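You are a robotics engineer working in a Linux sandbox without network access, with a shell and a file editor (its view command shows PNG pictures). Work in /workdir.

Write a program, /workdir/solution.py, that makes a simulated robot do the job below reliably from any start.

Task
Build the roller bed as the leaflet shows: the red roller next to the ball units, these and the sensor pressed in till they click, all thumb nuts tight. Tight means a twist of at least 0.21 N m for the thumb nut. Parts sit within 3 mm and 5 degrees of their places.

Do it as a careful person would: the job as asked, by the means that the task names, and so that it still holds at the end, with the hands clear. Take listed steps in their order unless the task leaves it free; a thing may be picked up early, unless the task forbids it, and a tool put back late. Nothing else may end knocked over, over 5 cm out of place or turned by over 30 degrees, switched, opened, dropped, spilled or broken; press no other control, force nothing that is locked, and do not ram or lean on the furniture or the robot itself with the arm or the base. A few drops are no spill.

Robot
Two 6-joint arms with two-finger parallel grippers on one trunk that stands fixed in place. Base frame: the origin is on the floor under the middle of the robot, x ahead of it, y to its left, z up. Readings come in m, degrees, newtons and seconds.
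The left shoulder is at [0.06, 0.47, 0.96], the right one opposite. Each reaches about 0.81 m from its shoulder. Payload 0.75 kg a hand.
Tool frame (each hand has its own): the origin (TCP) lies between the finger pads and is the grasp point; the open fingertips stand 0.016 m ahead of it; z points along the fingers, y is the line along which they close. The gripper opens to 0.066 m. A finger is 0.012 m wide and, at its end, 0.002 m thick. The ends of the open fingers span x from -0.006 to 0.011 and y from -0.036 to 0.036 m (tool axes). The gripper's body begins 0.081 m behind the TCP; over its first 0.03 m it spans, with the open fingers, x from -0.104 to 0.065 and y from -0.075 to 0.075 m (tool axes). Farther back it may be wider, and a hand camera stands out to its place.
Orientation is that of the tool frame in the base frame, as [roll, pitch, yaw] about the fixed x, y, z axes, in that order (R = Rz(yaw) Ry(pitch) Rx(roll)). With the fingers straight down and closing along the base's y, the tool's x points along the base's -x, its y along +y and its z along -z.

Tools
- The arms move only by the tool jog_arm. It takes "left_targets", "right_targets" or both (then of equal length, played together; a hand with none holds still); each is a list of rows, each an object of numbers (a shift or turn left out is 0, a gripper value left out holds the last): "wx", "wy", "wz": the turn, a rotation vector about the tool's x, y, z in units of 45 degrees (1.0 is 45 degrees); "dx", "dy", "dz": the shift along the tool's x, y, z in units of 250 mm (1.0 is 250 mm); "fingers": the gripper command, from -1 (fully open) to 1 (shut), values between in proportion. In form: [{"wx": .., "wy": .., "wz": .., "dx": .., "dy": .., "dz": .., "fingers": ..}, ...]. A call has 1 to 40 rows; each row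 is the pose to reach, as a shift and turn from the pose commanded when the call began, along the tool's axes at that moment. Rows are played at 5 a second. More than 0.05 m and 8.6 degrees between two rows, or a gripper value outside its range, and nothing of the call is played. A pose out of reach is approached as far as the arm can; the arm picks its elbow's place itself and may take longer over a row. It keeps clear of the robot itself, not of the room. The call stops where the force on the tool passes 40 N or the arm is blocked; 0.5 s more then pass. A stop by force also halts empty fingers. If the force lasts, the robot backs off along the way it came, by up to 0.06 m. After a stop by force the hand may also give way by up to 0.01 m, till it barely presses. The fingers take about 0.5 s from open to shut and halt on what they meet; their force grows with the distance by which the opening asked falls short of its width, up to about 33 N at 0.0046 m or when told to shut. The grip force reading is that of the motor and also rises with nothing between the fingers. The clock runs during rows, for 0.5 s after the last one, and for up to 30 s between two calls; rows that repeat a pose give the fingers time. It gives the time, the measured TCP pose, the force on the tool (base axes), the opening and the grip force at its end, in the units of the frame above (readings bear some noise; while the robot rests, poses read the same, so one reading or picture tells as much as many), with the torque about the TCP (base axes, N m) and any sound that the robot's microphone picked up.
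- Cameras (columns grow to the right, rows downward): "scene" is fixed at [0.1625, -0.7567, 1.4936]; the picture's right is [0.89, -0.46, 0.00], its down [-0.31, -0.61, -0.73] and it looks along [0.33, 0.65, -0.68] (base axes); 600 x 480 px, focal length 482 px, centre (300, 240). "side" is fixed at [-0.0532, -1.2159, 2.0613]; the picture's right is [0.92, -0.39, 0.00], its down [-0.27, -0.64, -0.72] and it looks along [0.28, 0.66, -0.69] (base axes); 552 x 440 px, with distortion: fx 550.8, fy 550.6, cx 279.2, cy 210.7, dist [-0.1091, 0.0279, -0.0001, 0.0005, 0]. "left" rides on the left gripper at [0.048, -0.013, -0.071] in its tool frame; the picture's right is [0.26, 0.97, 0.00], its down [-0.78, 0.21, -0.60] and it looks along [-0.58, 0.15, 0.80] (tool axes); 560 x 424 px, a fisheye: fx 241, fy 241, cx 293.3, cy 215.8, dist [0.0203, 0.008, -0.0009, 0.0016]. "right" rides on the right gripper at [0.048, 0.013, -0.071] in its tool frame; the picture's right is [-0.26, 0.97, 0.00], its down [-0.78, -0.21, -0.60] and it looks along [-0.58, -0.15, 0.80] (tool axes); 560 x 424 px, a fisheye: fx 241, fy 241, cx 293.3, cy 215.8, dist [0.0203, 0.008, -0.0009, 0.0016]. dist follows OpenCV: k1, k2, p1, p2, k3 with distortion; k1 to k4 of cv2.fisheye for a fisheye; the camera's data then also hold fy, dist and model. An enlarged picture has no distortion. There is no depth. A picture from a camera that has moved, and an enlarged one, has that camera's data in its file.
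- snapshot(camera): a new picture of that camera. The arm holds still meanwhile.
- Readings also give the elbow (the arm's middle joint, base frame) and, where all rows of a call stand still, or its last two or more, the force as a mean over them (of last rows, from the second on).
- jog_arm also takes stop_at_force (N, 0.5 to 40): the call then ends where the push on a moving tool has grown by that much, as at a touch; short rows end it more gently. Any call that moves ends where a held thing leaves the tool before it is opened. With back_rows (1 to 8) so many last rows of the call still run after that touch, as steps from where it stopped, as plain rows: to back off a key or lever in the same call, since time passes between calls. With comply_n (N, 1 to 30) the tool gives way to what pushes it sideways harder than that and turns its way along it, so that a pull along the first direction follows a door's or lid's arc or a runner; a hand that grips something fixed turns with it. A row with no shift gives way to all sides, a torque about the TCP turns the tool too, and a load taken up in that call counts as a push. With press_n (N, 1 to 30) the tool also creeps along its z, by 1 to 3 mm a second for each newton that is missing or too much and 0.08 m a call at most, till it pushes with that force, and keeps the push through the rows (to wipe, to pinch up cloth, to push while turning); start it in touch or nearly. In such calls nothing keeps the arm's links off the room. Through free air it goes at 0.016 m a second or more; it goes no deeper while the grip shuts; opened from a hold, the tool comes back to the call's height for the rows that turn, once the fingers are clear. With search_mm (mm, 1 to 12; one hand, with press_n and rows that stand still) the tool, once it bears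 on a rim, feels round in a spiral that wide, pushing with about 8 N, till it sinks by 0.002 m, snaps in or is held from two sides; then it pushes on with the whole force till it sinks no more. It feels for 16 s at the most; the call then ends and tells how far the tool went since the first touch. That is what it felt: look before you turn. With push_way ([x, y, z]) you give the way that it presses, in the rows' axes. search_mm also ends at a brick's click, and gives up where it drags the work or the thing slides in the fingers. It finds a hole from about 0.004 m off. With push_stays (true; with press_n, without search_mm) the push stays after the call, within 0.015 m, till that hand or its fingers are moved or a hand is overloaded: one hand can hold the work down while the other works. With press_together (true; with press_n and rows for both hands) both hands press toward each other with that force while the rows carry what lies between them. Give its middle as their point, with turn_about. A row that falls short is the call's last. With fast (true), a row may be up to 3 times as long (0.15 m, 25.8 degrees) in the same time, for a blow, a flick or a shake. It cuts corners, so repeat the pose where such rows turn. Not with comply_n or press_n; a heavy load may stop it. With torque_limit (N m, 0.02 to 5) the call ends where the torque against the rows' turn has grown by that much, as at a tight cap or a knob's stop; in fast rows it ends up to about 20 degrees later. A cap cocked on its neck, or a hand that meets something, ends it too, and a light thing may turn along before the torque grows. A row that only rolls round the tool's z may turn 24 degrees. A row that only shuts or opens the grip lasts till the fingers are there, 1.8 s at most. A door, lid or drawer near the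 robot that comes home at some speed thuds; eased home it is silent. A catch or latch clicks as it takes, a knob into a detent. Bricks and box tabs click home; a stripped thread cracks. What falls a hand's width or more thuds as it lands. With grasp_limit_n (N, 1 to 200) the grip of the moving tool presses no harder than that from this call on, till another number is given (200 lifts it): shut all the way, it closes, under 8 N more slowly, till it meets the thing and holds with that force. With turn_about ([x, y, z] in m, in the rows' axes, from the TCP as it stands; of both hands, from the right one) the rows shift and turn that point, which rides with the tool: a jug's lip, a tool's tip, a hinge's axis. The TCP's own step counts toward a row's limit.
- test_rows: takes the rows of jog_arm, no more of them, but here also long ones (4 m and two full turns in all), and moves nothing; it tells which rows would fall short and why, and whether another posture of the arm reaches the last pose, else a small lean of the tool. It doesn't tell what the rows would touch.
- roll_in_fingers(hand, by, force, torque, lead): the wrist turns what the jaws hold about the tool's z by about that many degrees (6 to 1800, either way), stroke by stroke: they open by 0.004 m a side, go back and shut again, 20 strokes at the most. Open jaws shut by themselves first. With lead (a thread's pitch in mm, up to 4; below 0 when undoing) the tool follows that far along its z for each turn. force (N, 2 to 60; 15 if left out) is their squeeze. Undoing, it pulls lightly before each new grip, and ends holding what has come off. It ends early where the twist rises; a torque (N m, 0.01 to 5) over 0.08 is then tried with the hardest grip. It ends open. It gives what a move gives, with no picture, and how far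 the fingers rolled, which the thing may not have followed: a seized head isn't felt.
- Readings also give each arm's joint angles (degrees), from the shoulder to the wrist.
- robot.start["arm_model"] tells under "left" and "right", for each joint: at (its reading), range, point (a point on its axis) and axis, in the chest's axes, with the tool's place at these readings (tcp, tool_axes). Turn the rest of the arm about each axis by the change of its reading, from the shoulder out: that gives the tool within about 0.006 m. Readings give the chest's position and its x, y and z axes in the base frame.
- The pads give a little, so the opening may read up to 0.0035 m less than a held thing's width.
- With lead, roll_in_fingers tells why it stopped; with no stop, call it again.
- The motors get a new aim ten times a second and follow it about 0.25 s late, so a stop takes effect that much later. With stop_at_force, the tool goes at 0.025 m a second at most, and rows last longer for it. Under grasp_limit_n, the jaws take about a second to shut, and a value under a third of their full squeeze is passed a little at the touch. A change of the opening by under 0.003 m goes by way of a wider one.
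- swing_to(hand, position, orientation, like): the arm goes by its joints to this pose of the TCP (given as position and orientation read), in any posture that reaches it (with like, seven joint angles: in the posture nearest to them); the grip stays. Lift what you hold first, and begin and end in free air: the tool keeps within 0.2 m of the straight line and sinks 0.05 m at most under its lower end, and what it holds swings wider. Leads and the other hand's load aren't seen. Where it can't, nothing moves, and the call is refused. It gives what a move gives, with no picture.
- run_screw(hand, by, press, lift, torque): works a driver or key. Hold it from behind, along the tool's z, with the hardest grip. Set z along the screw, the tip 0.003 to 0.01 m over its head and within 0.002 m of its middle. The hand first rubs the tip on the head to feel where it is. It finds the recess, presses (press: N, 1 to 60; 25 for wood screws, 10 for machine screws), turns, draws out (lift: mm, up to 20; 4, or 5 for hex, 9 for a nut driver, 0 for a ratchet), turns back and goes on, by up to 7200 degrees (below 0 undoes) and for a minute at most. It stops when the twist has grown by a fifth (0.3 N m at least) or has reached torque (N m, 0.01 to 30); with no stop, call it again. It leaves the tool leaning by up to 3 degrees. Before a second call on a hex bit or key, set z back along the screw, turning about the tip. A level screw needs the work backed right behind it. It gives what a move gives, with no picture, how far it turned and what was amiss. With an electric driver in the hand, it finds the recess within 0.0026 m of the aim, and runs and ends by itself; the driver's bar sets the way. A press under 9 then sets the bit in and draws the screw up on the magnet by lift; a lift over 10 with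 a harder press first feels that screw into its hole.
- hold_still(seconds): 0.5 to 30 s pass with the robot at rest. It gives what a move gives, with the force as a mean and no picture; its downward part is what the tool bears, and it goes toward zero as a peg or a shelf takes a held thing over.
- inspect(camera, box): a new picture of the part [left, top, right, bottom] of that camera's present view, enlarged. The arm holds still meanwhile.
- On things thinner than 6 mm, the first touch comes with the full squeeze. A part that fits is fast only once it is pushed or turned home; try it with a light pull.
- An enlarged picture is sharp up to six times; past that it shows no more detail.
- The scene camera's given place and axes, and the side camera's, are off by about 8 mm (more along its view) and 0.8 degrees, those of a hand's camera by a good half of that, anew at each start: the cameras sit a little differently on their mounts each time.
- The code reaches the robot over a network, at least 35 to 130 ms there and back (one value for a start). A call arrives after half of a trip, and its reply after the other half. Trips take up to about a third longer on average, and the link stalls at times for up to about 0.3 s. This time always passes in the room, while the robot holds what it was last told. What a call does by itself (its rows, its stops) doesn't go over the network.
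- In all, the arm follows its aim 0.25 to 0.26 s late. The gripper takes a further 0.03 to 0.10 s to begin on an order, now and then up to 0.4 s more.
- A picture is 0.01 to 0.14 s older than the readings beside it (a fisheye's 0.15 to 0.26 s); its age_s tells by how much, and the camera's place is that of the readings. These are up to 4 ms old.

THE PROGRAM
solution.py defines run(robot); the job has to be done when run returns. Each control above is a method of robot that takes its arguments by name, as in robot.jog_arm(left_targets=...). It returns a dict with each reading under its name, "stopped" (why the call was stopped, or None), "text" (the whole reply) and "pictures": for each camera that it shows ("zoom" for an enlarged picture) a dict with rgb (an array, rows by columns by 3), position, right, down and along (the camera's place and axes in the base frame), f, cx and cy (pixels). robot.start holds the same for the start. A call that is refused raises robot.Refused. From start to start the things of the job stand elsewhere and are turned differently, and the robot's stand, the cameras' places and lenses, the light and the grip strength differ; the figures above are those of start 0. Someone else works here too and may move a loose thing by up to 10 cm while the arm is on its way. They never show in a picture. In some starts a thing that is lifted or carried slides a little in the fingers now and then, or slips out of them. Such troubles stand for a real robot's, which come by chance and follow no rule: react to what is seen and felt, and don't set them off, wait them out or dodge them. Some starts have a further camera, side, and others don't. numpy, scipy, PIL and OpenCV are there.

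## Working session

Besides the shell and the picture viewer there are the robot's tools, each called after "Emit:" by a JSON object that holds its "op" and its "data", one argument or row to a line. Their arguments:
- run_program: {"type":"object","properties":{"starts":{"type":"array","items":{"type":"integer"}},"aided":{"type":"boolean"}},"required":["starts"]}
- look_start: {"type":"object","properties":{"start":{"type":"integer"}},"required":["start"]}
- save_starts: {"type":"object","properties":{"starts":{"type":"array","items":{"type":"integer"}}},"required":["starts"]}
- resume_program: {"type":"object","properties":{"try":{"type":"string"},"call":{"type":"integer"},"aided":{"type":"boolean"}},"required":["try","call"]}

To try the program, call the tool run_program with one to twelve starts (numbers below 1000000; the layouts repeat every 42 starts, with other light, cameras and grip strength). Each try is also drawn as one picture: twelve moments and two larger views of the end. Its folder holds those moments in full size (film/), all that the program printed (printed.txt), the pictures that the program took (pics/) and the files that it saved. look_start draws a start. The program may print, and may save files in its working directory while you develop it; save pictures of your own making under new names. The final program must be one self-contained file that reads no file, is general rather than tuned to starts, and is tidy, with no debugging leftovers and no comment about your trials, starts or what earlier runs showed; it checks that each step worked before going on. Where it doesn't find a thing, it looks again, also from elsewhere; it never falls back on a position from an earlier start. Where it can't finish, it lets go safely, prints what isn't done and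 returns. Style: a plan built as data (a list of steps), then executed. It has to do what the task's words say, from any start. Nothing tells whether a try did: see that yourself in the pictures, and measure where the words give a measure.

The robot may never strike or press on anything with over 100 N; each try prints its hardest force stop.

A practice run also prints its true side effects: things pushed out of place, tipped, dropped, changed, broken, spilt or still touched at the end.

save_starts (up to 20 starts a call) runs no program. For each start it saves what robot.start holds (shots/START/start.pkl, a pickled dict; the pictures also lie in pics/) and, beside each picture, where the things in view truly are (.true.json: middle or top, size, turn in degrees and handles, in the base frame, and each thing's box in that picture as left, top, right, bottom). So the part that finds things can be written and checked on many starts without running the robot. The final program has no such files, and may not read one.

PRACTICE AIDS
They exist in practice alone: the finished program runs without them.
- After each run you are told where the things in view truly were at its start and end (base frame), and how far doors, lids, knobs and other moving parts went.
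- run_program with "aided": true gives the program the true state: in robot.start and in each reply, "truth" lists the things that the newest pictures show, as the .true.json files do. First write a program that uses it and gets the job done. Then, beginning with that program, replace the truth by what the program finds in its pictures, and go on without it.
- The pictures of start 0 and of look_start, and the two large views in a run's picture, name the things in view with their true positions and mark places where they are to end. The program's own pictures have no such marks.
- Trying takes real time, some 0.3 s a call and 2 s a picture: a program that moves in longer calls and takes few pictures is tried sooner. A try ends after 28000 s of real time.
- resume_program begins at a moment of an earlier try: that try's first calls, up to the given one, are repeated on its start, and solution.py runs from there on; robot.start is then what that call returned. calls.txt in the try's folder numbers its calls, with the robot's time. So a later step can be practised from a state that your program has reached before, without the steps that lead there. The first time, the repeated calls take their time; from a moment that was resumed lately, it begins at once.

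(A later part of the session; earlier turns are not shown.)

View /workdir/tmp/ends038.png

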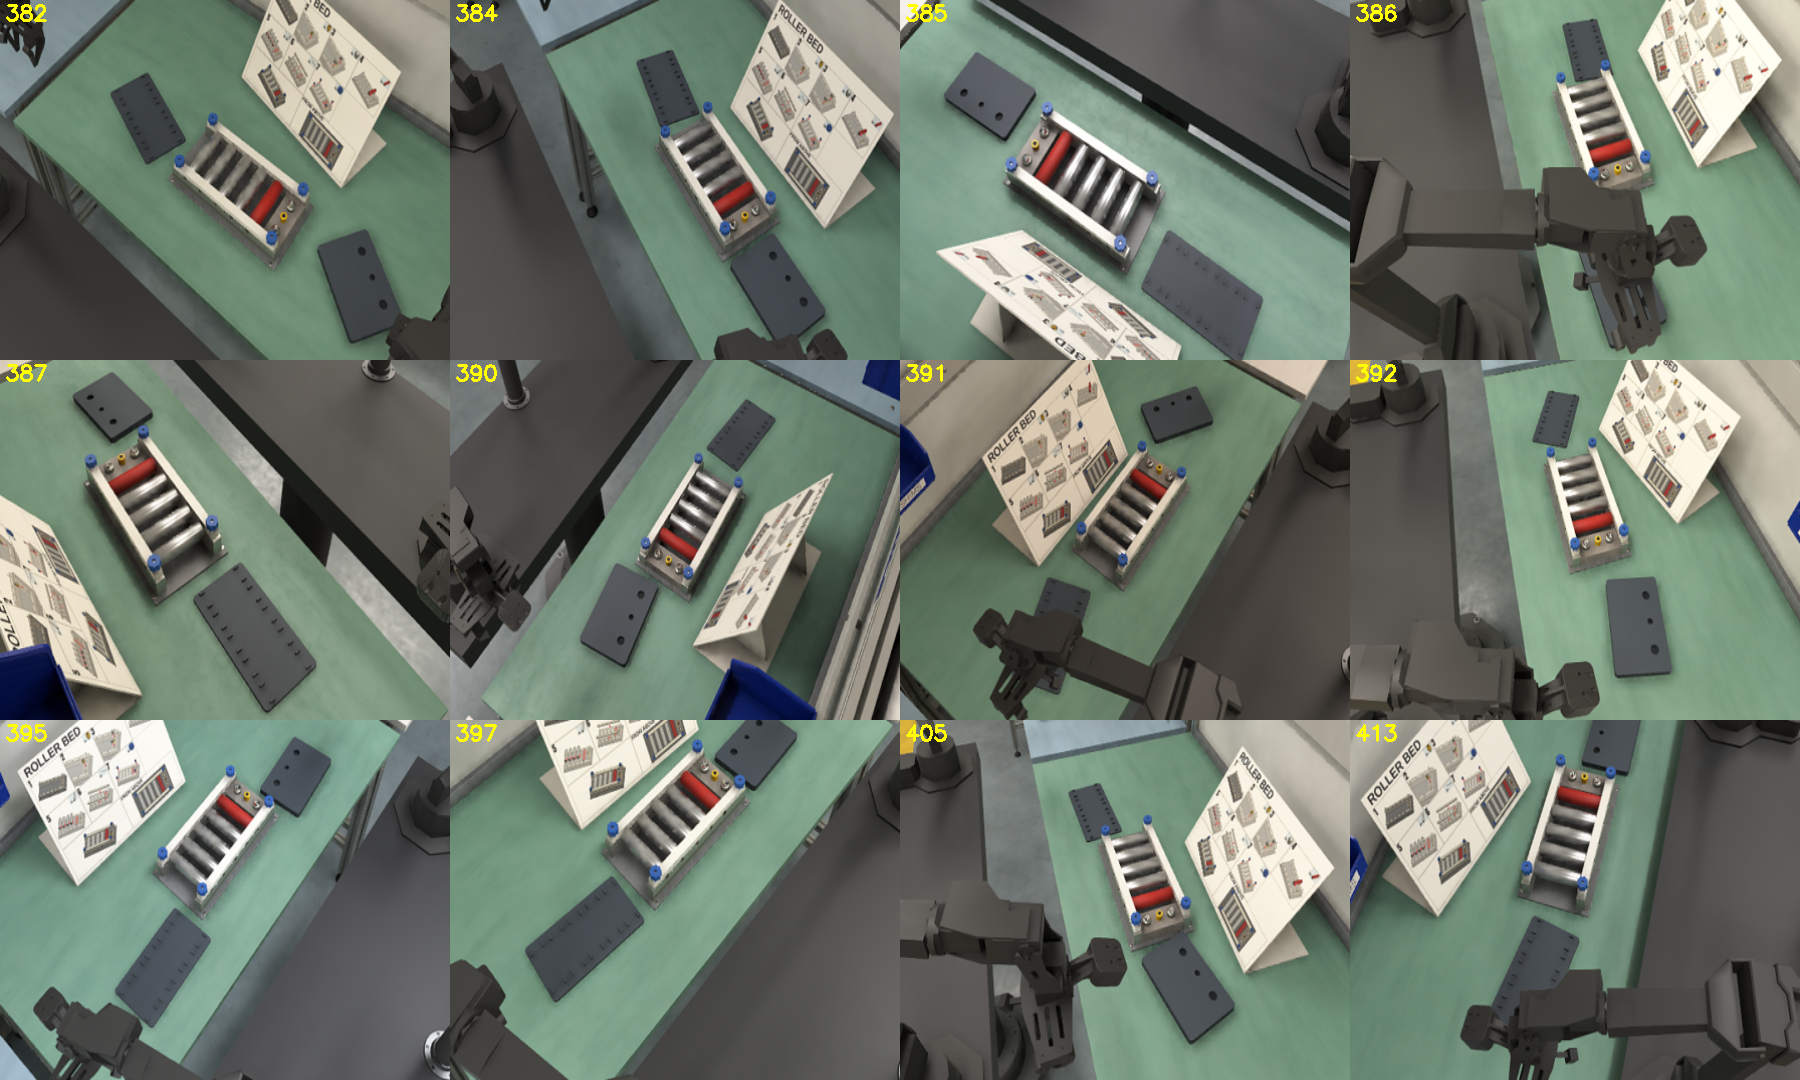

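Emit:
{"op": "run_program", "data": {
  "starts": [379,380,381,388,394,398,399,401,402,403,404,406]
}}

```text
start 379: the program ran to its end; ended at 2632 s after 1443 calls; force stops 0; side effects: none; picture: runs/039_start379/film.png
truly, at the start (base frame, m): steel roller middle [0.625, 0.507, 0.756], turned -43.0 degrees; steel roller middle [0.613, 0.333, 0.761], turned -108.0 degrees; steel roller middle [0.582, 0.238, 0.761], turned -108.0 degrees; steel roller middle [0.566, 0.191, 0.761], turned -108.0 degrees; brake roller middle [0.597, 0.286, 0.761], turned -108.0 degrees; guide rail middle [0.374, 0.029, 0.747], turned -89.0 degrees; guide rail middle [0.449, 0.021, 0.747], turned -85.0 degrees; ball unit middle [0.735, -0.211, 0.755], turned 149.0 degrees; ball unit middle [0.538, -0.43, 0.76], turned -88.0 degrees; pallet sensor middle [0.708, -0.334, 0.753], turned 31.0 degrees; thumb nut middle [0.44, -0.25, 0.749], turned 16.0 degrees; thumb nut middle [0.41, -0.357, 0.754], turned 103.0 degrees; thumb nut middle [0.438, -0.396, 0.764], turned -174.0 degrees; thumb nut middle [0.472, -0.494, 0.749], turned 121.0 degrees; blue tape gun middle [0.539, 0.974, 0.769], turned 10.0 degrees; nut board middle [0.501, -0.371, 0.748], turned -88.0 degrees
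truly, at the end (base frame, m): steel roller middle [0.576, 0.094, 0.778], turned -90.0 degrees; steel roller middle [0.574, 0.042, 0.778], turned -90.0 degrees; steel roller middle [0.574, -0.01, 0.778], turned -90.0 degrees; steel roller middle [0.574, -0.062, 0.778], turned -90.0 degrees; brake roller middle [0.575, -0.114, 0.778], turned -90.0 degrees; guide rail middle [0.647, -0.03, 0.792], turned -90.0 degrees; guide rail middle [0.503, -0.031, 0.792], turned -90.0 degrees; ball unit middle [0.611, -0.17, 0.779], turned 102.0 degrees; ball unit middle [0.539, -0.17, 0.779], turned -73.0 degrees; pallet sensor middle [0.575, -0.17, 0.777], turned 112.0 degrees; thumb nut middle [0.647, 0.12, 0.807], turned 0.0 degrees; thumb nut middle [0.647, -0.18, 0.807], turned 96.0 degrees; thumb nut middle [0.503, 0.12, 0.807], turned -169.0 degrees; thumb nut middle [0.503, -0.18, 0.807], turned -168.0 degrees; nut board middle [0.501, -0.371, 0.748], turned -88.0 degrees
press in the sensor: the sensor is not under the hand
The roller bed is built.

start 380: the program ran to its end; ended at 2341 s after 1247 calls; force stops 0; side effects: none; picture: runs/039_start380/film.png
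truly, at the start (base frame, m): steel roller middle [0.44, 0.407, 0.756], turned -127.0 degrees; steel roller middle [0.449, 0.246, 0.761], turned -85.0 degrees; steel roller middle [0.458, 0.147, 0.761], turned -85.0 degrees; steel roller middle [0.352, 0.08, 0.758], turned 93.0 degrees; brake roller middle [0.453, 0.197, 0.761], turned -85.0 degrees; guide rail middle [0.285, -0.148, 0.747], turned -91.0 degrees; guide rail middle [0.342, -0.213, 0.747], turned 84.0 degrees; ball unit middle [0.509, -0.368, 0.76], turned -76.0 degrees; ball unit middle [0.375, -0.491, 0.755], turned -30.0 degrees; pallet sensor middle [0.524, -0.426, 0.758], turned -76.0 degrees; thumb nut middle [0.279, -0.37, 0.749], turned 26.0 degrees; thumb nut middle [0.3, -0.448, 0.749], turned -105.0 degrees; thumb nut middle [0.507, -0.491, 0.764], turned -44.0 degrees; thumb nut middle [0.393, -0.545, 0.749], turned 60.0 degrees; nut board middle [0.49, -0.435, 0.748], turned -76.0 degrees; leaflet middle [0.73, -0.125, 0.873], turned -98.0 degrees
truly, at the end (base frame, m): steel roller middle [0.474, -0.006, 0.778], turned 90.0 degrees; steel roller middle [0.476, -0.058, 0.778], turned 90.0 degrees; steel roller middle [0.475, -0.11, 0.778], turned 90.0 degrees; steel roller middle [0.475, -0.162, 0.778], turned -90.0 degrees; brake roller middle [0.475, -0.214, 0.778], turned -90.0 degrees; guide rail middle [0.547, -0.13, 0.792], turned -90.0 degrees; guide rail middle [0.403, -0.129, 0.792], turned 90.0 degrees; ball unit middle [0.511, -0.27, 0.779], turned -90.0 degrees; ball unit middle [0.439, -0.27, 0.779], turned -8.0 degrees; pallet sensor middle [0.475, -0.27, 0.777], turned -60.0 degrees; thumb nut middle [0.547, 0.02, 0.807], turned 158.0 degrees; thumb nut middle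 [0.403, 0.02, 0.807], turned 120.0 degrees; thumb nut middle [0.547, -0.28, 0.807], turned -70.0 degrees; thumb nut middle [0.403, -0.28, 0.807], turned -145.0 degrees; nut board middle [0.49, -0.435, 0.748], turned -76.0 degrees
tighten the far left thumb nut: the thumb nut is not where it was
The roller bed is built.

start 381: the program ran to its end; ended at 2161 s after 1100 calls; force stops 0; side effects: none; picture: runs/039_start381/film.png
truly, at the start (base frame, m): steel roller middle [0.467, 0.677, 0.756], turned -104.0 degrees; steel roller middle [0.463, 0.496, 0.761], turned -99.0 degrees; steel roller middle [0.447, 0.397, 0.761], turned -99.0 degrees; steel roller middle [0.439, 0.348, 0.761], turned -99.0 degrees; brake roller middle [0.293, 0.369, 0.756], turned -150.0 degrees; guide rail middle [0.26, 0.085, 0.747], turned -89.0 degrees; guide rail middle [0.336, 0.108, 0.747], turned 76.0 degrees; ball unit middle [0.516, -0.188, 0.76], turned -93.0 degrees; ball unit middle [0.582, -0.354, 0.755], turned -45.0 degrees; pallet sensor middle [0.513, -0.248, 0.758], turned -93.0 degrees; thumb nut middle [0.418, -0.175, 0.764], turned -94.0 degrees; thumb nut middle [0.32, -0.254, 0.749], turned -47.0 degrees; thumb nut middle [0.482, -0.306, 0.764], turned -39.0 degrees; thumb nut middle [0.465, -0.362, 0.752], turned -120.0 degrees; roller rest middle [0.455, 0.446, 0.745], turned -99.0 degrees; nut board middle [0.478, -0.246, 0.748], turned -93.0 degrees
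truly, at the end (base frame, m): steel roller middle [0.476, 0.194, 0.778], turned -90.0 degrees; steel roller middle [0.475, 0.142, 0.778], turned -90.0 degrees; steel roller middle [0.475, 0.09, 0.778], turned -90.0 degrees; steel roller middle [0.476, 0.038, 0.778], turned -90.0 degrees; brake roller middle [0.476, -0.014, 0.778], turned 90.0 degrees; guide rail middle [0.547, 0.069, 0.792], turned -90.0 degrees; guide rail middle [0.403, 0.07, 0.792], turned 90.0 degrees; ball unit middle [0.511, -0.07, 0.779], turned -101.0 degrees; ball unit middle [0.439, -0.07, 0.779], turned -38.0 degrees; pallet sensor middle [0.475, -0.07, 0.777], turned -71.0 degrees; thumb nut middle [0.547, 0.22, 0.807], turned -86.0 degrees; thumb nut middle [0.403, 0.22, 0.807], turned -47.0 degrees; thumb nut middle [0.547, -0.08, 0.807], turned -10.0 degrees; thumb nut middle [0.403, -0.08, 0.807], turned -25.0 degrees; roller rest middle [0.455, 0.446, 0.745], turned -99.0 degrees; nut board middle [0.478, -0.246, 0.748], turned -93.0 degrees
The roller bed is built.

start 388: the program ran to its end; ended at 2881 s after 1761 calls; force stops 0; side effects: none; picture: runs/039_start388/film.png
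truly, at the start (base frame, m): steel roller middle [0.572, 0.469, 0.756], turned -95.0 degrees; steel roller middle [0.526, 0.279, 0.761], turned -85.0 degrees; steel roller middle [0.534, 0.179, 0.761], turned -85.0 degrees; steel roller middle [0.538, 0.129, 0.761], turned -85.0 degrees; brake roller middle [0.53, 0.229, 0.761], turned -85.0 degrees; guide rail middle [0.381, -0.086, 0.747], turned -90.0 degrees; guide rail middle [0.429, -0.062, 0.747], turned -90.0 degrees; ball unit middle [0.607, -0.287, 0.752], turned -10.0 degrees; ball unit middle [0.643, -0.488, 0.76], turned -75.0 degrees; pallet sensor middle [0.628, -0.43, 0.758], turned -75.0 degrees; thumb nut middle [0.393, -0.304, 0.749], turned 171.0 degrees; thumb nut middle [0.589, -0.386, 0.764], turned 114.0 degrees; thumb nut middle [0.504, -0.467, 0.749], turned 179.0 degrees; thumb nut middle [0.405, -0.451, 0.749], turned 111.0 degrees; roller rest middle [0.53, 0.229, 0.745], turned -85.0 degrees
truly, at the end (base frame, m): steel roller middle [0.575, 0.045, 0.778], turned -90.0 degrees; steel roller middle [0.576, -0.008, 0.778], turned -90.0 degrees; steel roller middle [0.575, -0.06, 0.778], turned -90.0 degrees; steel roller middle [0.576, -0.111, 0.778], turned -90.0 degrees; brake roller middle [0.576, -0.164, 0.778], turned -90.0 degrees; guide rail middle [0.648, -0.08, 0.792], turned -90.0 degrees; guide rail middle [0.503, -0.079, 0.792], turned -90.0 degrees; ball unit middle [0.611, -0.22, 0.779], turned 161.0 degrees; ball unit middle [0.539, -0.22, 0.779], turned -53.0 degrees; pallet sensor middle [0.575, -0.22, 0.777], turned -54.0 degrees; thumb nut middle [0.647, 0.07, 0.807], turned 0.0 degrees; thumb nut middle [0.647, -0.23, 0.807], turned 71.0 degrees; thumb nut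 middle [0.503, -0.23, 0.807], turned 152.0 degrees; thumb nut middle [0.503, 0.07, 0.807], turned -154.0 degrees; nut board middle [0.594, -0.439, 0.748], turned -75.0 degrees
The roller bed is built.

start 394: the program ran to its end; ended at 2178 s after 1103 calls; force stops 0; side effects: none; picture: runs/039_start394/film.png
truly, at the start (base frame, m): steel roller middle [0.436, 0.541, 0.756], turned -71.0 degrees; steel roller middle [0.393, 0.381, 0.761], turned -88.0 degrees; steel roller middle [0.686, 0.275, 0.756], turned -41.0 degrees; steel roller middle [0.399, 0.231, 0.761], turned -88.0 degrees; brake roller middle [0.395, 0.331, 0.761], turned -88.0 degrees; guide rail middle [0.281, 0.028, 0.747], turned -93.0 degrees; guide rail middle [0.333, -0.001, 0.747], turned -90.0 degrees; ball unit middle [0.493, -0.224, 0.76], turned -69.0 degrees; ball unit middle [0.537, -0.336, 0.76], turned -69.0 degrees; pallet sensor middle [0.515, -0.28, 0.758], turned -69.0 degrees; thumb nut middle [0.457, -0.174, 0.749], turned -163.0 degrees; thumb nut middle [0.314, -0.234, 0.749], turned 125.0 degrees; thumb nut middle [0.286, -0.318, 0.749], turned 126.0 degrees; thumb nut middle [0.487, -0.423, 0.749], turned 135.0 degrees; roller rest middle [0.395, 0.331, 0.745], turned -88.0 degrees; nut board middle [0.483, -0.293, 0.748], turned -69.0 degrees
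truly, at the end (base frame, m): steel roller middle [0.475, 0.144, 0.778], turned -90.0 degrees; steel roller middle [0.474, 0.092, 0.778], turned -90.0 degrees; steel roller middle [0.476, 0.04, 0.778], turned -90.0 degrees; steel roller middle [0.475, -0.012, 0.778], turned 90.0 degrees; brake roller middle [0.475, -0.064, 0.778], turned 90.0 degrees; guide rail middle [0.547, 0.02, 0.792], turned -90.0 degrees; guide rail middle [0.403, 0.02, 0.792], turned -90.0 degrees; ball unit middle [0.511, -0.12, 0.779], turned -77.0 degrees; ball unit middle [0.439, -0.12, 0.779], turned -58.0 degrees; pallet sensor middle [0.475, -0.12, 0.777], turned -54.0 degrees; thumb nut middle [0.547, 0.17, 0.807], turned 164.0 degrees; thumb nut middle [0.547, -0.13, 0.807], turned -61.0 degrees; thumb nut middle [0.403, 0.17, 0.807], turned -114.0 degrees; thumb nut middle [0.403, -0.13, 0.807], turned -161.0 degrees; roller rest middle [0.395, 0.331, 0.745], turned -88.0 degrees; nut board middle [0.482, -0.293, 0.748], turned -69.0 degrees
lay in steel roller 1: stopped in row 8 (left hand): the held thing left the tool; the commanded pose is now the measured one
put on the near guide rail: the guide rail is not under the hand
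The roller bed is built.

start 398: the program ran to its end; ended at 2122 s after 1121 calls; force stops 0; side effects: none; picture: runs/039_start398/film.png
truly, at the start (base frame, m): steel roller middle [0.685, 0.514, 0.756], turned -66.0 degrees; steel roller middle [0.485, 0.405, 0.761], turned -90.0 degrees; steel roller middle [0.485, 0.305, 0.761], turned -90.0 degrees; steel roller middle [0.604, 0.228, 0.758], turned -115.0 degrees; brake roller middle [0.485, 0.355, 0.761], turned -90.0 degrees; guide rail middle [0.311, 0.028, 0.747], turned -89.0 degrees; guide rail middle [0.376, -0.128, 0.747], turned -92.0 degrees; ball unit middle [0.52, -0.24, 0.76], turned -90.0 degrees; ball unit middle [0.52, -0.36, 0.76], turned -90.0 degrees; pallet sensor middle [0.627, -0.303, 0.753], turned 12.0 degrees; thumb nut middle [0.409, -0.13, 0.749], turned -105.0 degrees; thumb nut middle [0.467, -0.244, 0.764], turned 41.0 degrees; thumb nut middle [0.45, -0.327, 0.764], turned -90.0 degrees; thumb nut middle [0.366, -0.352, 0.749], turned -35.0 degrees; nut board middle [0.485, -0.3, 0.748], turned -90.0 degrees
truly, at the end (base frame, m): steel roller middle [0.526, 0.144, 0.778], turned -90.0 degrees; steel roller middle [0.526, 0.092, 0.778], turned -90.0 degrees; steel roller middle [0.524, 0.04, 0.778], turned 90.0 degrees; steel roller middle [0.526, -0.012, 0.778], turned -90.0 degrees; brake roller middle [0.524, -0.064, 0.778], turned 90.0 degrees; guide rail middle [0.598, 0.02, 0.792], turned -90.0 degrees; guide rail middle [0.453, 0.021, 0.792], turned -90.0 degrees; ball unit middle [0.561, -0.12, 0.779], turned -99.0 degrees; ball unit middle [0.489, -0.12, 0.779], turned -82.0 degrees; pallet sensor middle [0.525, -0.12, 0.777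], turned 35.0 degrees; thumb nut middle [0.597, 0.17, 0.807], turned -77.0 degrees; thumb nut middle [0.597, -0.13, 0.807], turned 56.0 degrees; thumb nut middle [0.453, 0.17, 0.807], turned -77.0 degrees; thumb nut middle [0.453, -0.13, 0.807], turned -48.0 degrees; roller rest middle [0.485, 0.355, 0.745], turned -90.0 degrees; nut board middle [0.485, -0.3, 0.748], turned -90.0 degrees
The roller bed is built.

start 399: the program ran to its end; ended at 2585 s after 1276 calls; force stops 0; side effects: none; picture: runs/039_start399/film.png
truly, at the start (base frame, m): steel roller middle [0.3, 0.358, 0.756], turned -177.0 degrees; steel roller middle [0.441, 0.291, 0.761], turned -117.0 degrees; steel roller middle [0.395, 0.202, 0.761], turned -117.0 degrees; steel roller middle [0.372, 0.158, 0.761], turned -117.0 degrees; brake roller middle [0.418, 0.247, 0.761], turned -117.0 degrees; guide rail middle [0.27, -0.104, 0.747], turned -90.0 degrees; guide rail middle [0.337, -0.08, 0.747], turned -97.0 degrees; ball unit middle [0.605, -0.241, 0.755], turned -29.0 degrees; ball unit middle [0.513, -0.395, 0.752], turned -92.0 degrees; pallet sensor middle [0.576, -0.344, 0.753], turned -173.0 degrees; thumb nut middle [0.349, -0.305, 0.764], turned 92.0 degrees; thumb nut middle [0.325, -0.36, 0.749], turned -24.0 degrees; thumb nut middle [0.35, -0.429, 0.764], turned -58.0 degrees; thumb nut middle [0.351, -0.487, 0.764], turned 131.0 degrees; nut board middle [0.412, -0.382, 0.748], turned -88.0 degrees; roller rest middle [0.418, 0.247, 0.745], turned -117.0 degrees
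truly, at the end (base frame, m): steel roller middle [0.476, 0.044, 0.778], turned 90.0 degrees; steel roller middle [0.474, -0.008, 0.778], turned 90.0 degrees; steel roller middle [0.476, -0.06, 0.778], turned 90.0 degrees; steel roller middle [0.474, -0.112, 0.778], turned -90.0 degrees; brake roller middle [0.476, -0.164, 0.778], turned -90.0 degrees; guide rail middle [0.547, -0.08, 0.792], turned -90.0 degrees; guide rail middle [0.403, -0.08, 0.792], turned -90.0 degrees; ball unit middle [0.511, -0.22, 0.779], turned -29.0 degrees; ball unit middle [0.439, -0.22, 0.779], turned -25.0 degrees; pallet sensor middle [0.475, -0.22, 0.777], turned -158.0 degrees; thumb nut middle [0.547, 0.07, 0.807], turned -99.0 degrees; thumb nut middle [0.547, -0.23, 0.807], turned -52.0 degrees; thumb nut middle [0.403, 0.07, 0.807], turned 51.0 degrees; thumb nut middle [0.403, -0.23, 0.807], turned 122.0 degrees; nut board middle [0.412, -0.382, 0.748], turned -88.0 degrees; roller rest middle [0.418, 0.247, 0.745], turned -117.0 degrees
press in the sensor: the ball unit has been moved
press in the near ball unit: the ball unit has missed its hole
The roller bed is built.

start 401: the program ran to its end; ended at 2239 s after 1110 calls; force stops 0; side effects: none; picture: runs/039_start401/film.png
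truly, at the start (base frame, m): steel roller middle [0.327, 0.416, 0.756], turned -82.0 degrees; steel roller middle [0.52, 0.434, 0.761], turned -88.0 degrees; steel roller middle [0.524, 0.334, 0.761], turned -88.0 degrees; steel roller middle [0.511, 0.228, 0.756], turned 106.0 degrees; brake roller middle [0.522, 0.384, 0.761], turned -88.0 degrees; guide rail middle [0.28, -0.018, 0.747], turned 86.0 degrees; guide rail middle [0.335, 0.02, 0.747], turned -90.0 degrees; ball unit middle [0.539, -0.271, 0.76], turned -82.0 degrees; ball unit middle [0.556, -0.39, 0.76], turned -82.0 degrees; pallet sensor middle [0.548, -0.33, 0.758], turned -82.0 degrees; thumb nut middle [0.365, -0.142, 0.749], turned -110.0 degrees; thumb nut middle [0.332, -0.284, 0.749], turned -130.0 degrees; thumb nut middle [0.298, -0.35, 0.749], turned 105.0 degrees; thumb nut middle [0.552, -0.449, 0.754], turned -145.0 degrees; nut board middle [0.513, -0.335, 0.748], turned -82.0 degrees; roller rest middle [0.522, 0.384, 0.745], turned -88.0 degrees
truly, at the end (base frame, m): steel roller middle [0.476, 0.144, 0.778], turned -90.0 degrees; steel roller middle [0.475, 0.092, 0.778], turned -90.0 degrees; steel roller middle [0.476, 0.04, 0.778], turned -90.0 degrees; steel roller middle [0.476, -0.012, 0.778], turned -90.0 degrees; brake roller middle [0.475, -0.064, 0.778], turned 90.0 degrees; guide rail middle [0.547, 0.019, 0.792], turned 90.0 degrees; guide rail middle [0.403, 0.02, 0.792], turned -90.0 degrees; ball unit middle [0.511, -0.12, 0.779], turned -82.0 degrees; ball unit middle [0.439, -0.12, 0.779], turned -74.0 degrees; pallet sensor middle [0.475, -0.12, 0.777], turned -59.0 degrees; thumb nut middle [0.547, 0.17, 0.807], turned -60.0 degrees; thumb nut middle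 [0.547, -0.13, 0.807], turned 46.0 degrees; thumb nut middle [0.403, 0.17, 0.807], turned -114.0 degrees; thumb nut middle [0.403, -0.13, 0.807], turned 162.0 degrees; roller rest middle [0.522, 0.384, 0.745], turned -88.0 degrees; nut board middle [0.513, -0.335, 0.748], turned -82.0 degrees
press in the near ball unit: the ball unit has missed its hole
The roller bed is built.

start 402: the program ran to its end; ended at 2384 s after 1191 calls; force stops 0; side effects: none; picture: runs/039_start402/film.png
truly, at the start (base frame, m): steel roller middle [0.529, 0.382, 0.761], turned -121.0 degrees; steel roller middle [0.503, 0.34, 0.761], turned -121.0 degrees; steel roller middle [0.451, 0.254, 0.761], turned -121.0 degrees; steel roller middle [0.489, 0.086, 0.762], turned 142.0 degrees; brake roller middle [0.477, 0.297, 0.761], turned -121.0 degrees; guide rail middle [0.278, -0.017, 0.747], turned -95.0 degrees; guide rail middle [0.352, -0.028, 0.747], turned -97.0 degrees; ball unit middle [0.542, -0.328, 0.76], turned -104.0 degrees; ball unit middle [0.513, -0.445, 0.76], turned -104.0 degrees; pallet sensor middle [0.527, -0.387, 0.758], turned -104.0 degrees; thumb nut middle [0.295, -0.264, 0.749], turned -25.0 degrees; thumb nut middle [0.375, -0.335, 0.749], turned -105.0 degrees; thumb nut middle [0.315, -0.458, 0.749], turned -135.0 degrees; thumb nut middle [0.314, -0.512, 0.749], turned 72.0 degrees; nut board middle [0.494, -0.379, 0.748], turned -104.0 degrees; roller rest middle [0.477, 0.297, 0.745], turned -121.0 degrees
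truly, at the end (base frame, m): steel roller middle [0.476, 0.044, 0.778], turned -90.0 degrees; steel roller middle [0.476, -0.008, 0.778], turned -90.0 degrees; steel roller middle [0.474, -0.112, 0.778], turned -90.0 degrees; steel roller middle [0.474, -0.06, 0.778], turned 90.0 degrees; brake roller middle [0.474, -0.164, 0.778], turned -90.0 degrees; guide rail middle [0.547, -0.081, 0.792], turned -90.0 degrees; guide rail middle [0.403, -0.08, 0.792], turned -90.0 degrees; ball unit middle [0.511, -0.22, 0.779], turned -97.0 degrees; ball unit middle [0.439, -0.22, 0.779], turned -82.0 degrees; pallet sensor middle [0.475, -0.22, 0.777], turned -82.0 degrees; thumb nut middle [0.547, 0.07, 0.807], turned 63.0 degrees; thumb nut middle [0.547, -0.23, 0.807], turned 8.0 degrees; thumb nut middle [0.403, 0.07, 0.807], turned 91.0 degrees; thumb nut middle [0.403, -0.23, 0.807], turned 67.0 degrees; nut board middle [0.494, -0.379, 0.748], turned -104.0 degrees; roller rest middle [0.478, 0.298, 0.745], turned -121.0 degrees
The roller bed is built.

start 403: the program ran to its end; ended at 2263 s after 1168 calls; force stops 0; side effects: none; picture: runs/039_start403/film.png
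truly, at the start (base frame, m): steel roller middle [0.621, 0.41, 0.756], turned -51.0 degrees; steel roller middle [0.416, 0.356, 0.761], turned -108.0 degrees; steel roller middle [0.386, 0.261, 0.761], turned -108.0 degrees; steel roller middle [0.37, 0.213, 0.761], turned -108.0 degrees; brake roller middle [0.401, 0.308, 0.761], turned -108.0 degrees; guide rail middle [0.323, -0.064, 0.747], turned -84.0 degrees; guide rail middle [0.387, -0.009, 0.747], turned -89.0 degrees; ball unit middle [0.643, -0.249, 0.755], turned -147.0 degrees; ball unit middle [0.709, -0.343, 0.755], turned -160.0 degrees; pallet sensor middle [0.711, -0.266, 0.753], turned -157.0 degrees; thumb nut middle [0.381, -0.241, 0.754], turned -93.0 degrees; thumb nut middle [0.43, -0.353, 0.764], turned -92.0 degrees; thumb nut middle [0.428, -0.406, 0.764], turned -92.0 degrees; thumb nut middle [0.438, -0.507, 0.749], turned -40.0 degrees; roller rest middle [0.401, 0.308, 0.745], turned -108.0 degrees
truly, at the end (base frame, m): steel roller middle [0.526, 0.094, 0.778], turned -90.0 degrees; steel roller middle [0.525, 0.042, 0.778], turned 90.0 degrees; steel roller middle [0.525, -0.01, 0.778], turned 90.0 degrees; steel roller middle [0.524, -0.062, 0.778], turned 90.0 degrees; brake roller middle [0.525, -0.114, 0.778], turned -90.0 degrees; guide rail middle [0.597, -0.031, 0.792], turned -90.0 degrees; guide rail middle [0.453, -0.029, 0.792], turned -90.0 degrees; ball unit middle [0.561, -0.17, 0.779], turned -139.0 degrees; ball unit middle [0.489, -0.17, 0.779], turned 177.0 degrees; pallet sensor middle [0.525, -0.17, 0.777], turned 174.0 degrees; thumb nut middle [0.597, 0.12, 0.807], turned -103.0 degrees; thumb nut middle [0.597, -0.18, 0.807], turned 143.0 degrees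; thumb nut middle [0.453, 0.12, 0.807], turned 63.0 degrees; thumb nut middle [0.453, -0.18, 0.807], turned 40.0 degrees; nut board middle [0.464, -0.381, 0.748], turned -92.0 degrees; roller rest middle [0.401, 0.308, 0.745], turned -108.0 degrees
The roller bed is built.

start 404: the program ran to its end; ended at 2551 s after 1168 calls; force stops 0; side effects: none; picture: runs/039_start404/film.png
truly, at the start (base frame, m): steel roller middle [0.383, 0.422, 0.761], turned -63.0 degrees; steel roller middle [0.406, 0.377, 0.761], turned -63.0 degrees; steel roller middle [0.451, 0.288, 0.761], turned -63.0 degrees; steel roller middle [0.481, 0.164, 0.756], turned -89.0 degrees; brake roller middle [0.429, 0.332, 0.761], turned -63.0 degrees; guide rail middle [0.239, -0.305, 0.747], turned -93.0 degrees; guide rail middle [0.251, 0.044, 0.747], turned -88.0 degrees; ball unit middle [0.458, -0.261, 0.76], turned -79.0 degrees; ball unit middle [0.462, -0.484, 0.755], turned 126.0 degrees; pallet sensor middle [0.469, -0.32, 0.758], turned -79.0 degrees; thumb nut middle [0.35, -0.251, 0.764], turned -171.0 degrees; thumb nut middle [0.292, -0.352, 0.749], turned -21.0 degrees; thumb nut middle [0.286, -0.407, 0.749], turned 141.0 degrees; thumb nut middle [0.336, -0.489, 0.749], turned -76.0 degrees; roller rest middle [0.429, 0.332, 0.745], turned -63.0 degrees; leaflet middle [0.672, 0.061, 0.873], turned -90.0 degrees
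truly, at the end (base frame, m): steel roller middle [0.425, 0.094, 0.778], turned -90.0 degrees; steel roller middle [0.426, 0.042, 0.778], turned -90.0 degrees; steel roller middle [0.424, -0.01, 0.778], turned -90.0 degrees; steel roller middle [0.425, -0.062, 0.778], turned -90.0 degrees; brake roller middle [0.426, -0.114, 0.778], turned 90.0 degrees; guide rail middle [0.353, -0.03, 0.792], turned -90.0 degrees; guide rail middle [0.497, -0.031, 0.792], turned -90.0 degrees; ball unit middle [0.461, -0.17, 0.779], turned -101.0 degrees; ball unit middle [0.389, -0.17, 0.779], turned 77.0 degrees; pallet sensor middle [0.425, -0.17, 0.777], turned -57.0 degrees; thumb nut middle [0.497, 0.12, 0.807], turned 77.0 degrees; thumb nut middle [0.497, -0.18, 0.807], turned -50.0 degrees; thumb nut middle [0.353, 0.12, 0.807], turned 17.0 degrees; thumb nut middle [0.353, -0.18, 0.807], turned -76.0 degrees; roller rest middle [0.428, 0.334, 0.745], turned -63.0 degrees; nut board middle [0.435, -0.327, 0.748], turned -79.0 degrees
press in the near ball unit: the ball unit has missed its hole
press in the near ball unit: the ball unit has missed its hole
lay in steel roller 1: stopped in row 8 (left hand): the held thing left the tool; the commanded pose is now the measured one
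put on the far guide rail: there is no room to grip the rail
The roller bed is built.

start 406: the program ran to its end; ended at 2472 s after 1341 calls; force stops 0; side effects: none; picture: runs/039_start406/film.png
truly, at the start (base frame, m): steel roller middle [0.481, 0.457, 0.759], turned 52.0 degrees; steel roller middle [0.517, 0.36, 0.761], turned -88.0 degrees; steel roller middle [0.521, 0.26, 0.761], turned -88.0 degrees; steel roller middle [0.447, 0.159, 0.756], turned -83.0 degrees; brake roller middle [0.519, 0.31, 0.761], turned -88.0 degrees; guide rail middle [0.377, -0.042, 0.747], turned -89.0 degrees; guide rail middle [0.418, -0.034, 0.747], turned -89.0 degrees; ball unit middle [0.577, -0.284, 0.76], turned -96.0 degrees; ball unit middle [0.663, -0.492, 0.755], turned -174.0 degrees; pallet sensor middle [0.571, -0.344, 0.758], turned -96.0 degrees; thumb nut middle [0.52, -0.297, 0.764], turned -22.0 degrees; thumb nut middle [0.404, -0.358, 0.749], turned 86.0 degrees; thumb nut middle [0.52, -0.366, 0.764], turned -95.0 degrees; thumb nut middle [0.409, -0.406, 0.749], turned 39.0 degrees; roller rest middle [0.519, 0.31, 0.745], turned -88.0 degrees; nut board middle [0.536, -0.341, 0.748], turned -96.0 degrees
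truly, at the end (base frame, m): steel roller middle [0.575, 0.094, 0.778], turned -90.0 degrees; steel roller middle [0.576, 0.042, 0.778], turned 90.0 degrees; steel roller middle [0.575, -0.01, 0.778], turned 90.0 degrees; steel roller middle [0.575, -0.062, 0.778], turned 90.0 degrees; brake roller middle [0.575, -0.114, 0.778], turned -90.0 degrees; guide rail middle [0.647, -0.03, 0.792], turned -90.0 degrees; guide rail middle [0.503, -0.03, 0.792], turned -90.0 degrees; ball unit middle [0.611, -0.17, 0.779], turned -96.0 degrees; ball unit middle [0.539, -0.17, 0.779], turned -158.0 degrees; pallet sensor middle [0.575, -0.17, 0.777], turned -81.0 degrees; thumb nut middle [0.647, 0.12, 0.807], turned -63.0 degrees; thumb nut middle [0.503, 0.12, 0.807], turned -2.0 degrees; thumb nut middle [0.647, -0.18, 0.807], turned -62.0 degrees; thumb nut middle [0.503, -0.18, 0.807], turned -164.0 degrees; nut board middle [0.536, -0.341, 0.748], turned -96.0 degrees; roller rest middle [0.519, 0.31, 0.745], turned -88.0 degrees
tighten the near left thumb nut: the thumb nut is not under the hand
The roller bed is built.
```

```bash
cd /workdir && cmp solution.py tmp/final038.py && cmp solution.py runs/039_start379/solution.py && echo "file unchanged" && python3 - <<'EOF'
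import cv2,glob,numpy as np
ims=[]
for f in sorted(glob.glob('runs/039_*/film.png')):
    d=f.rsplit('/',1)[0];fr=cv2.imread(sorted(glob.glob(d+'/film/[0-9]*'))[-1])
    h,w=fr.shape[:2];c=fr[int(.2*h):int(.9*h),int(.15*w):int(.85*w)];c=cv2.resize(c,(450,360));cv2.putText(c,d[-3:],(5,20),0,.7,(0,255,255),2);ims.append(c)
cv2.imwrite('tmp/ends039.png',np.vstack([np.hstack(ims[i:i+4]) for i in range(0,12,4)]))
EOF
grep -nE "dbg|Spy|keep\(|truth|open\(|pickle|# dev|NAMES|\bos\." solution.py; grep -niE "trial|earlier run|layout|start [0-9]" solution.py; sed -n 1,25p solution.py; grep -n "print(" solution.py
```

```text
file unchanged
"""Builds the roller bed: sensor, ball units, rollers, guide rails, thumb nuts."""
import collections
import contextlib
import copy
import functools
import itertools

import cv2
import numpy as np
from scipy.spatial.transform import Rotation

MM = 0.001
DEG = np.pi / 180
UP = np.array([0.0, 0.0, 1.0])
HANDS = ("left", "right")
BENCH = 0.74


# ---------------------------------------------------------------- geometry

def unit(v):
    return v / (np.linalg.norm(v, axis=-1, keepdims=True) + 1e-12)


def norm(v):
2494:            print(f"{step.name}: {mishap}")
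2501:    print("Not done: " + "; ".join(undone) if undone else "The roller bed is built.")
```

View /workdir/tmp/ends039.png

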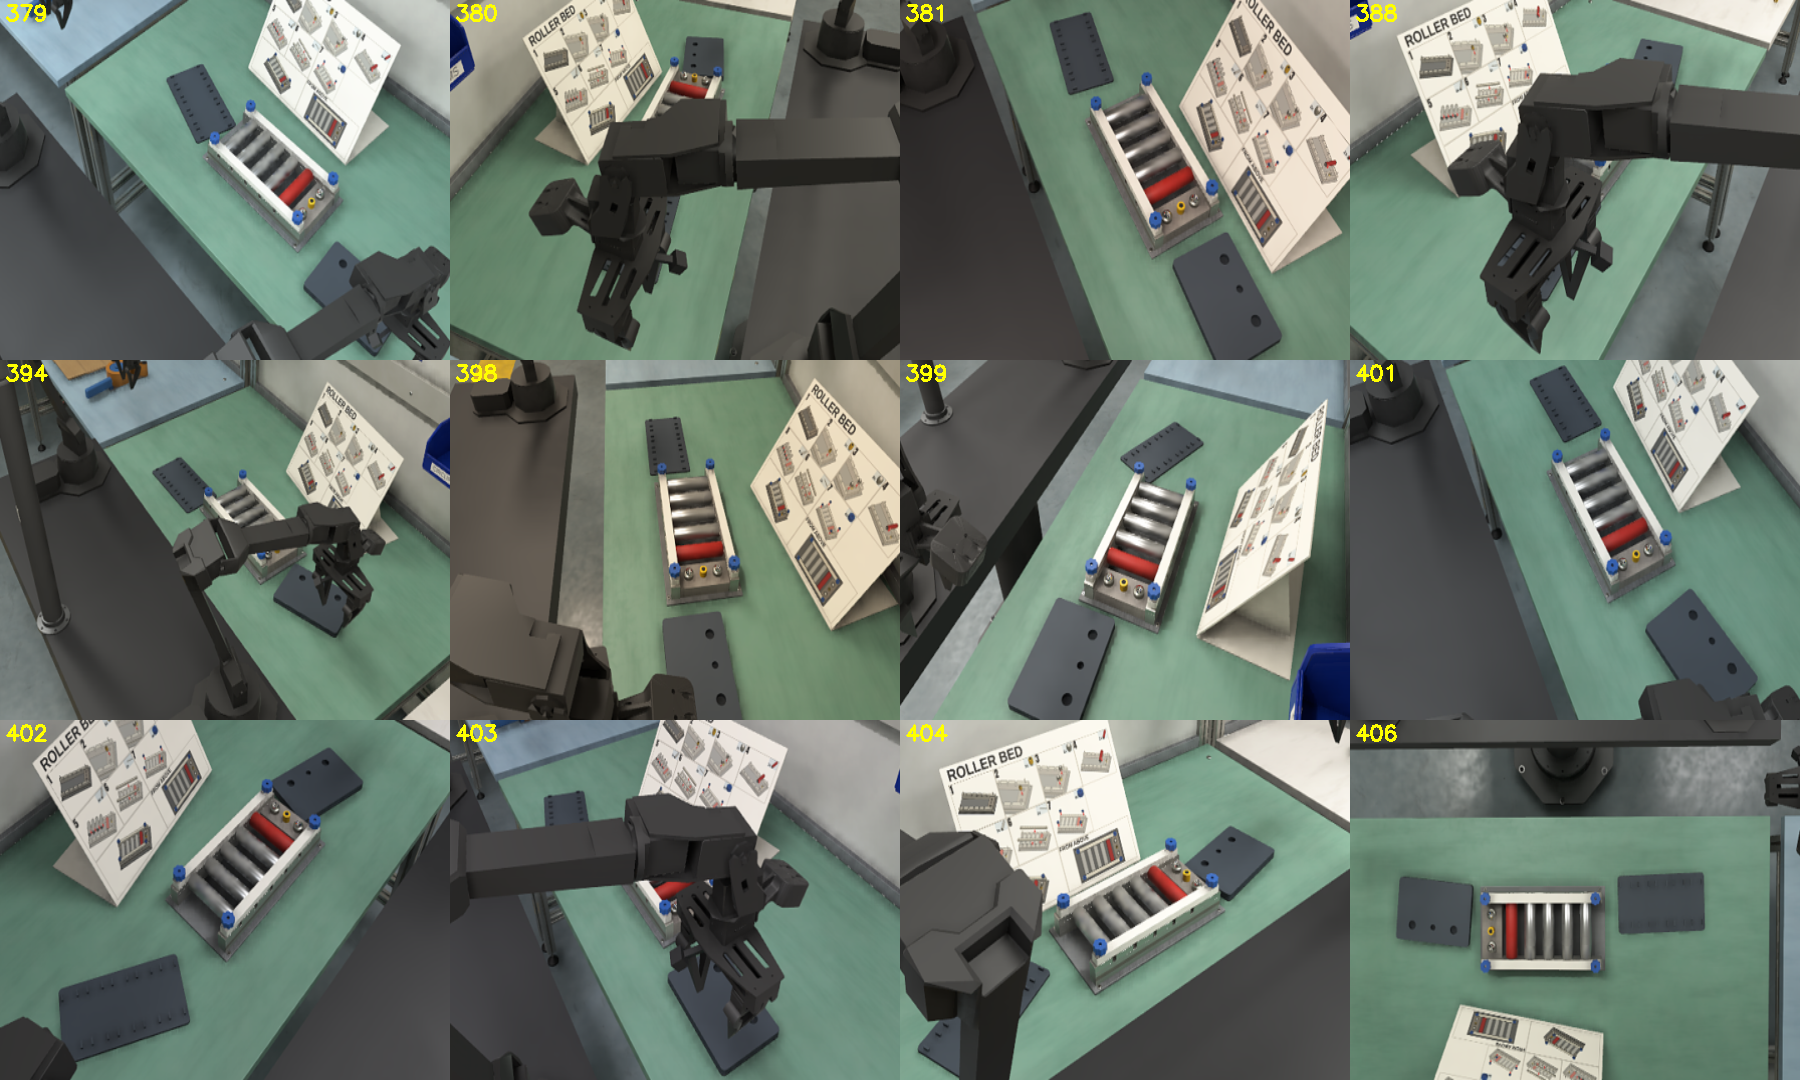

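```bash
cd /workdir && cmp solution.py tmp/final038.py && echo "solution.py identical to the tested build" && wc -l solution.py
```

```text
solution.py identical to the tested build
2501 solution.py
```

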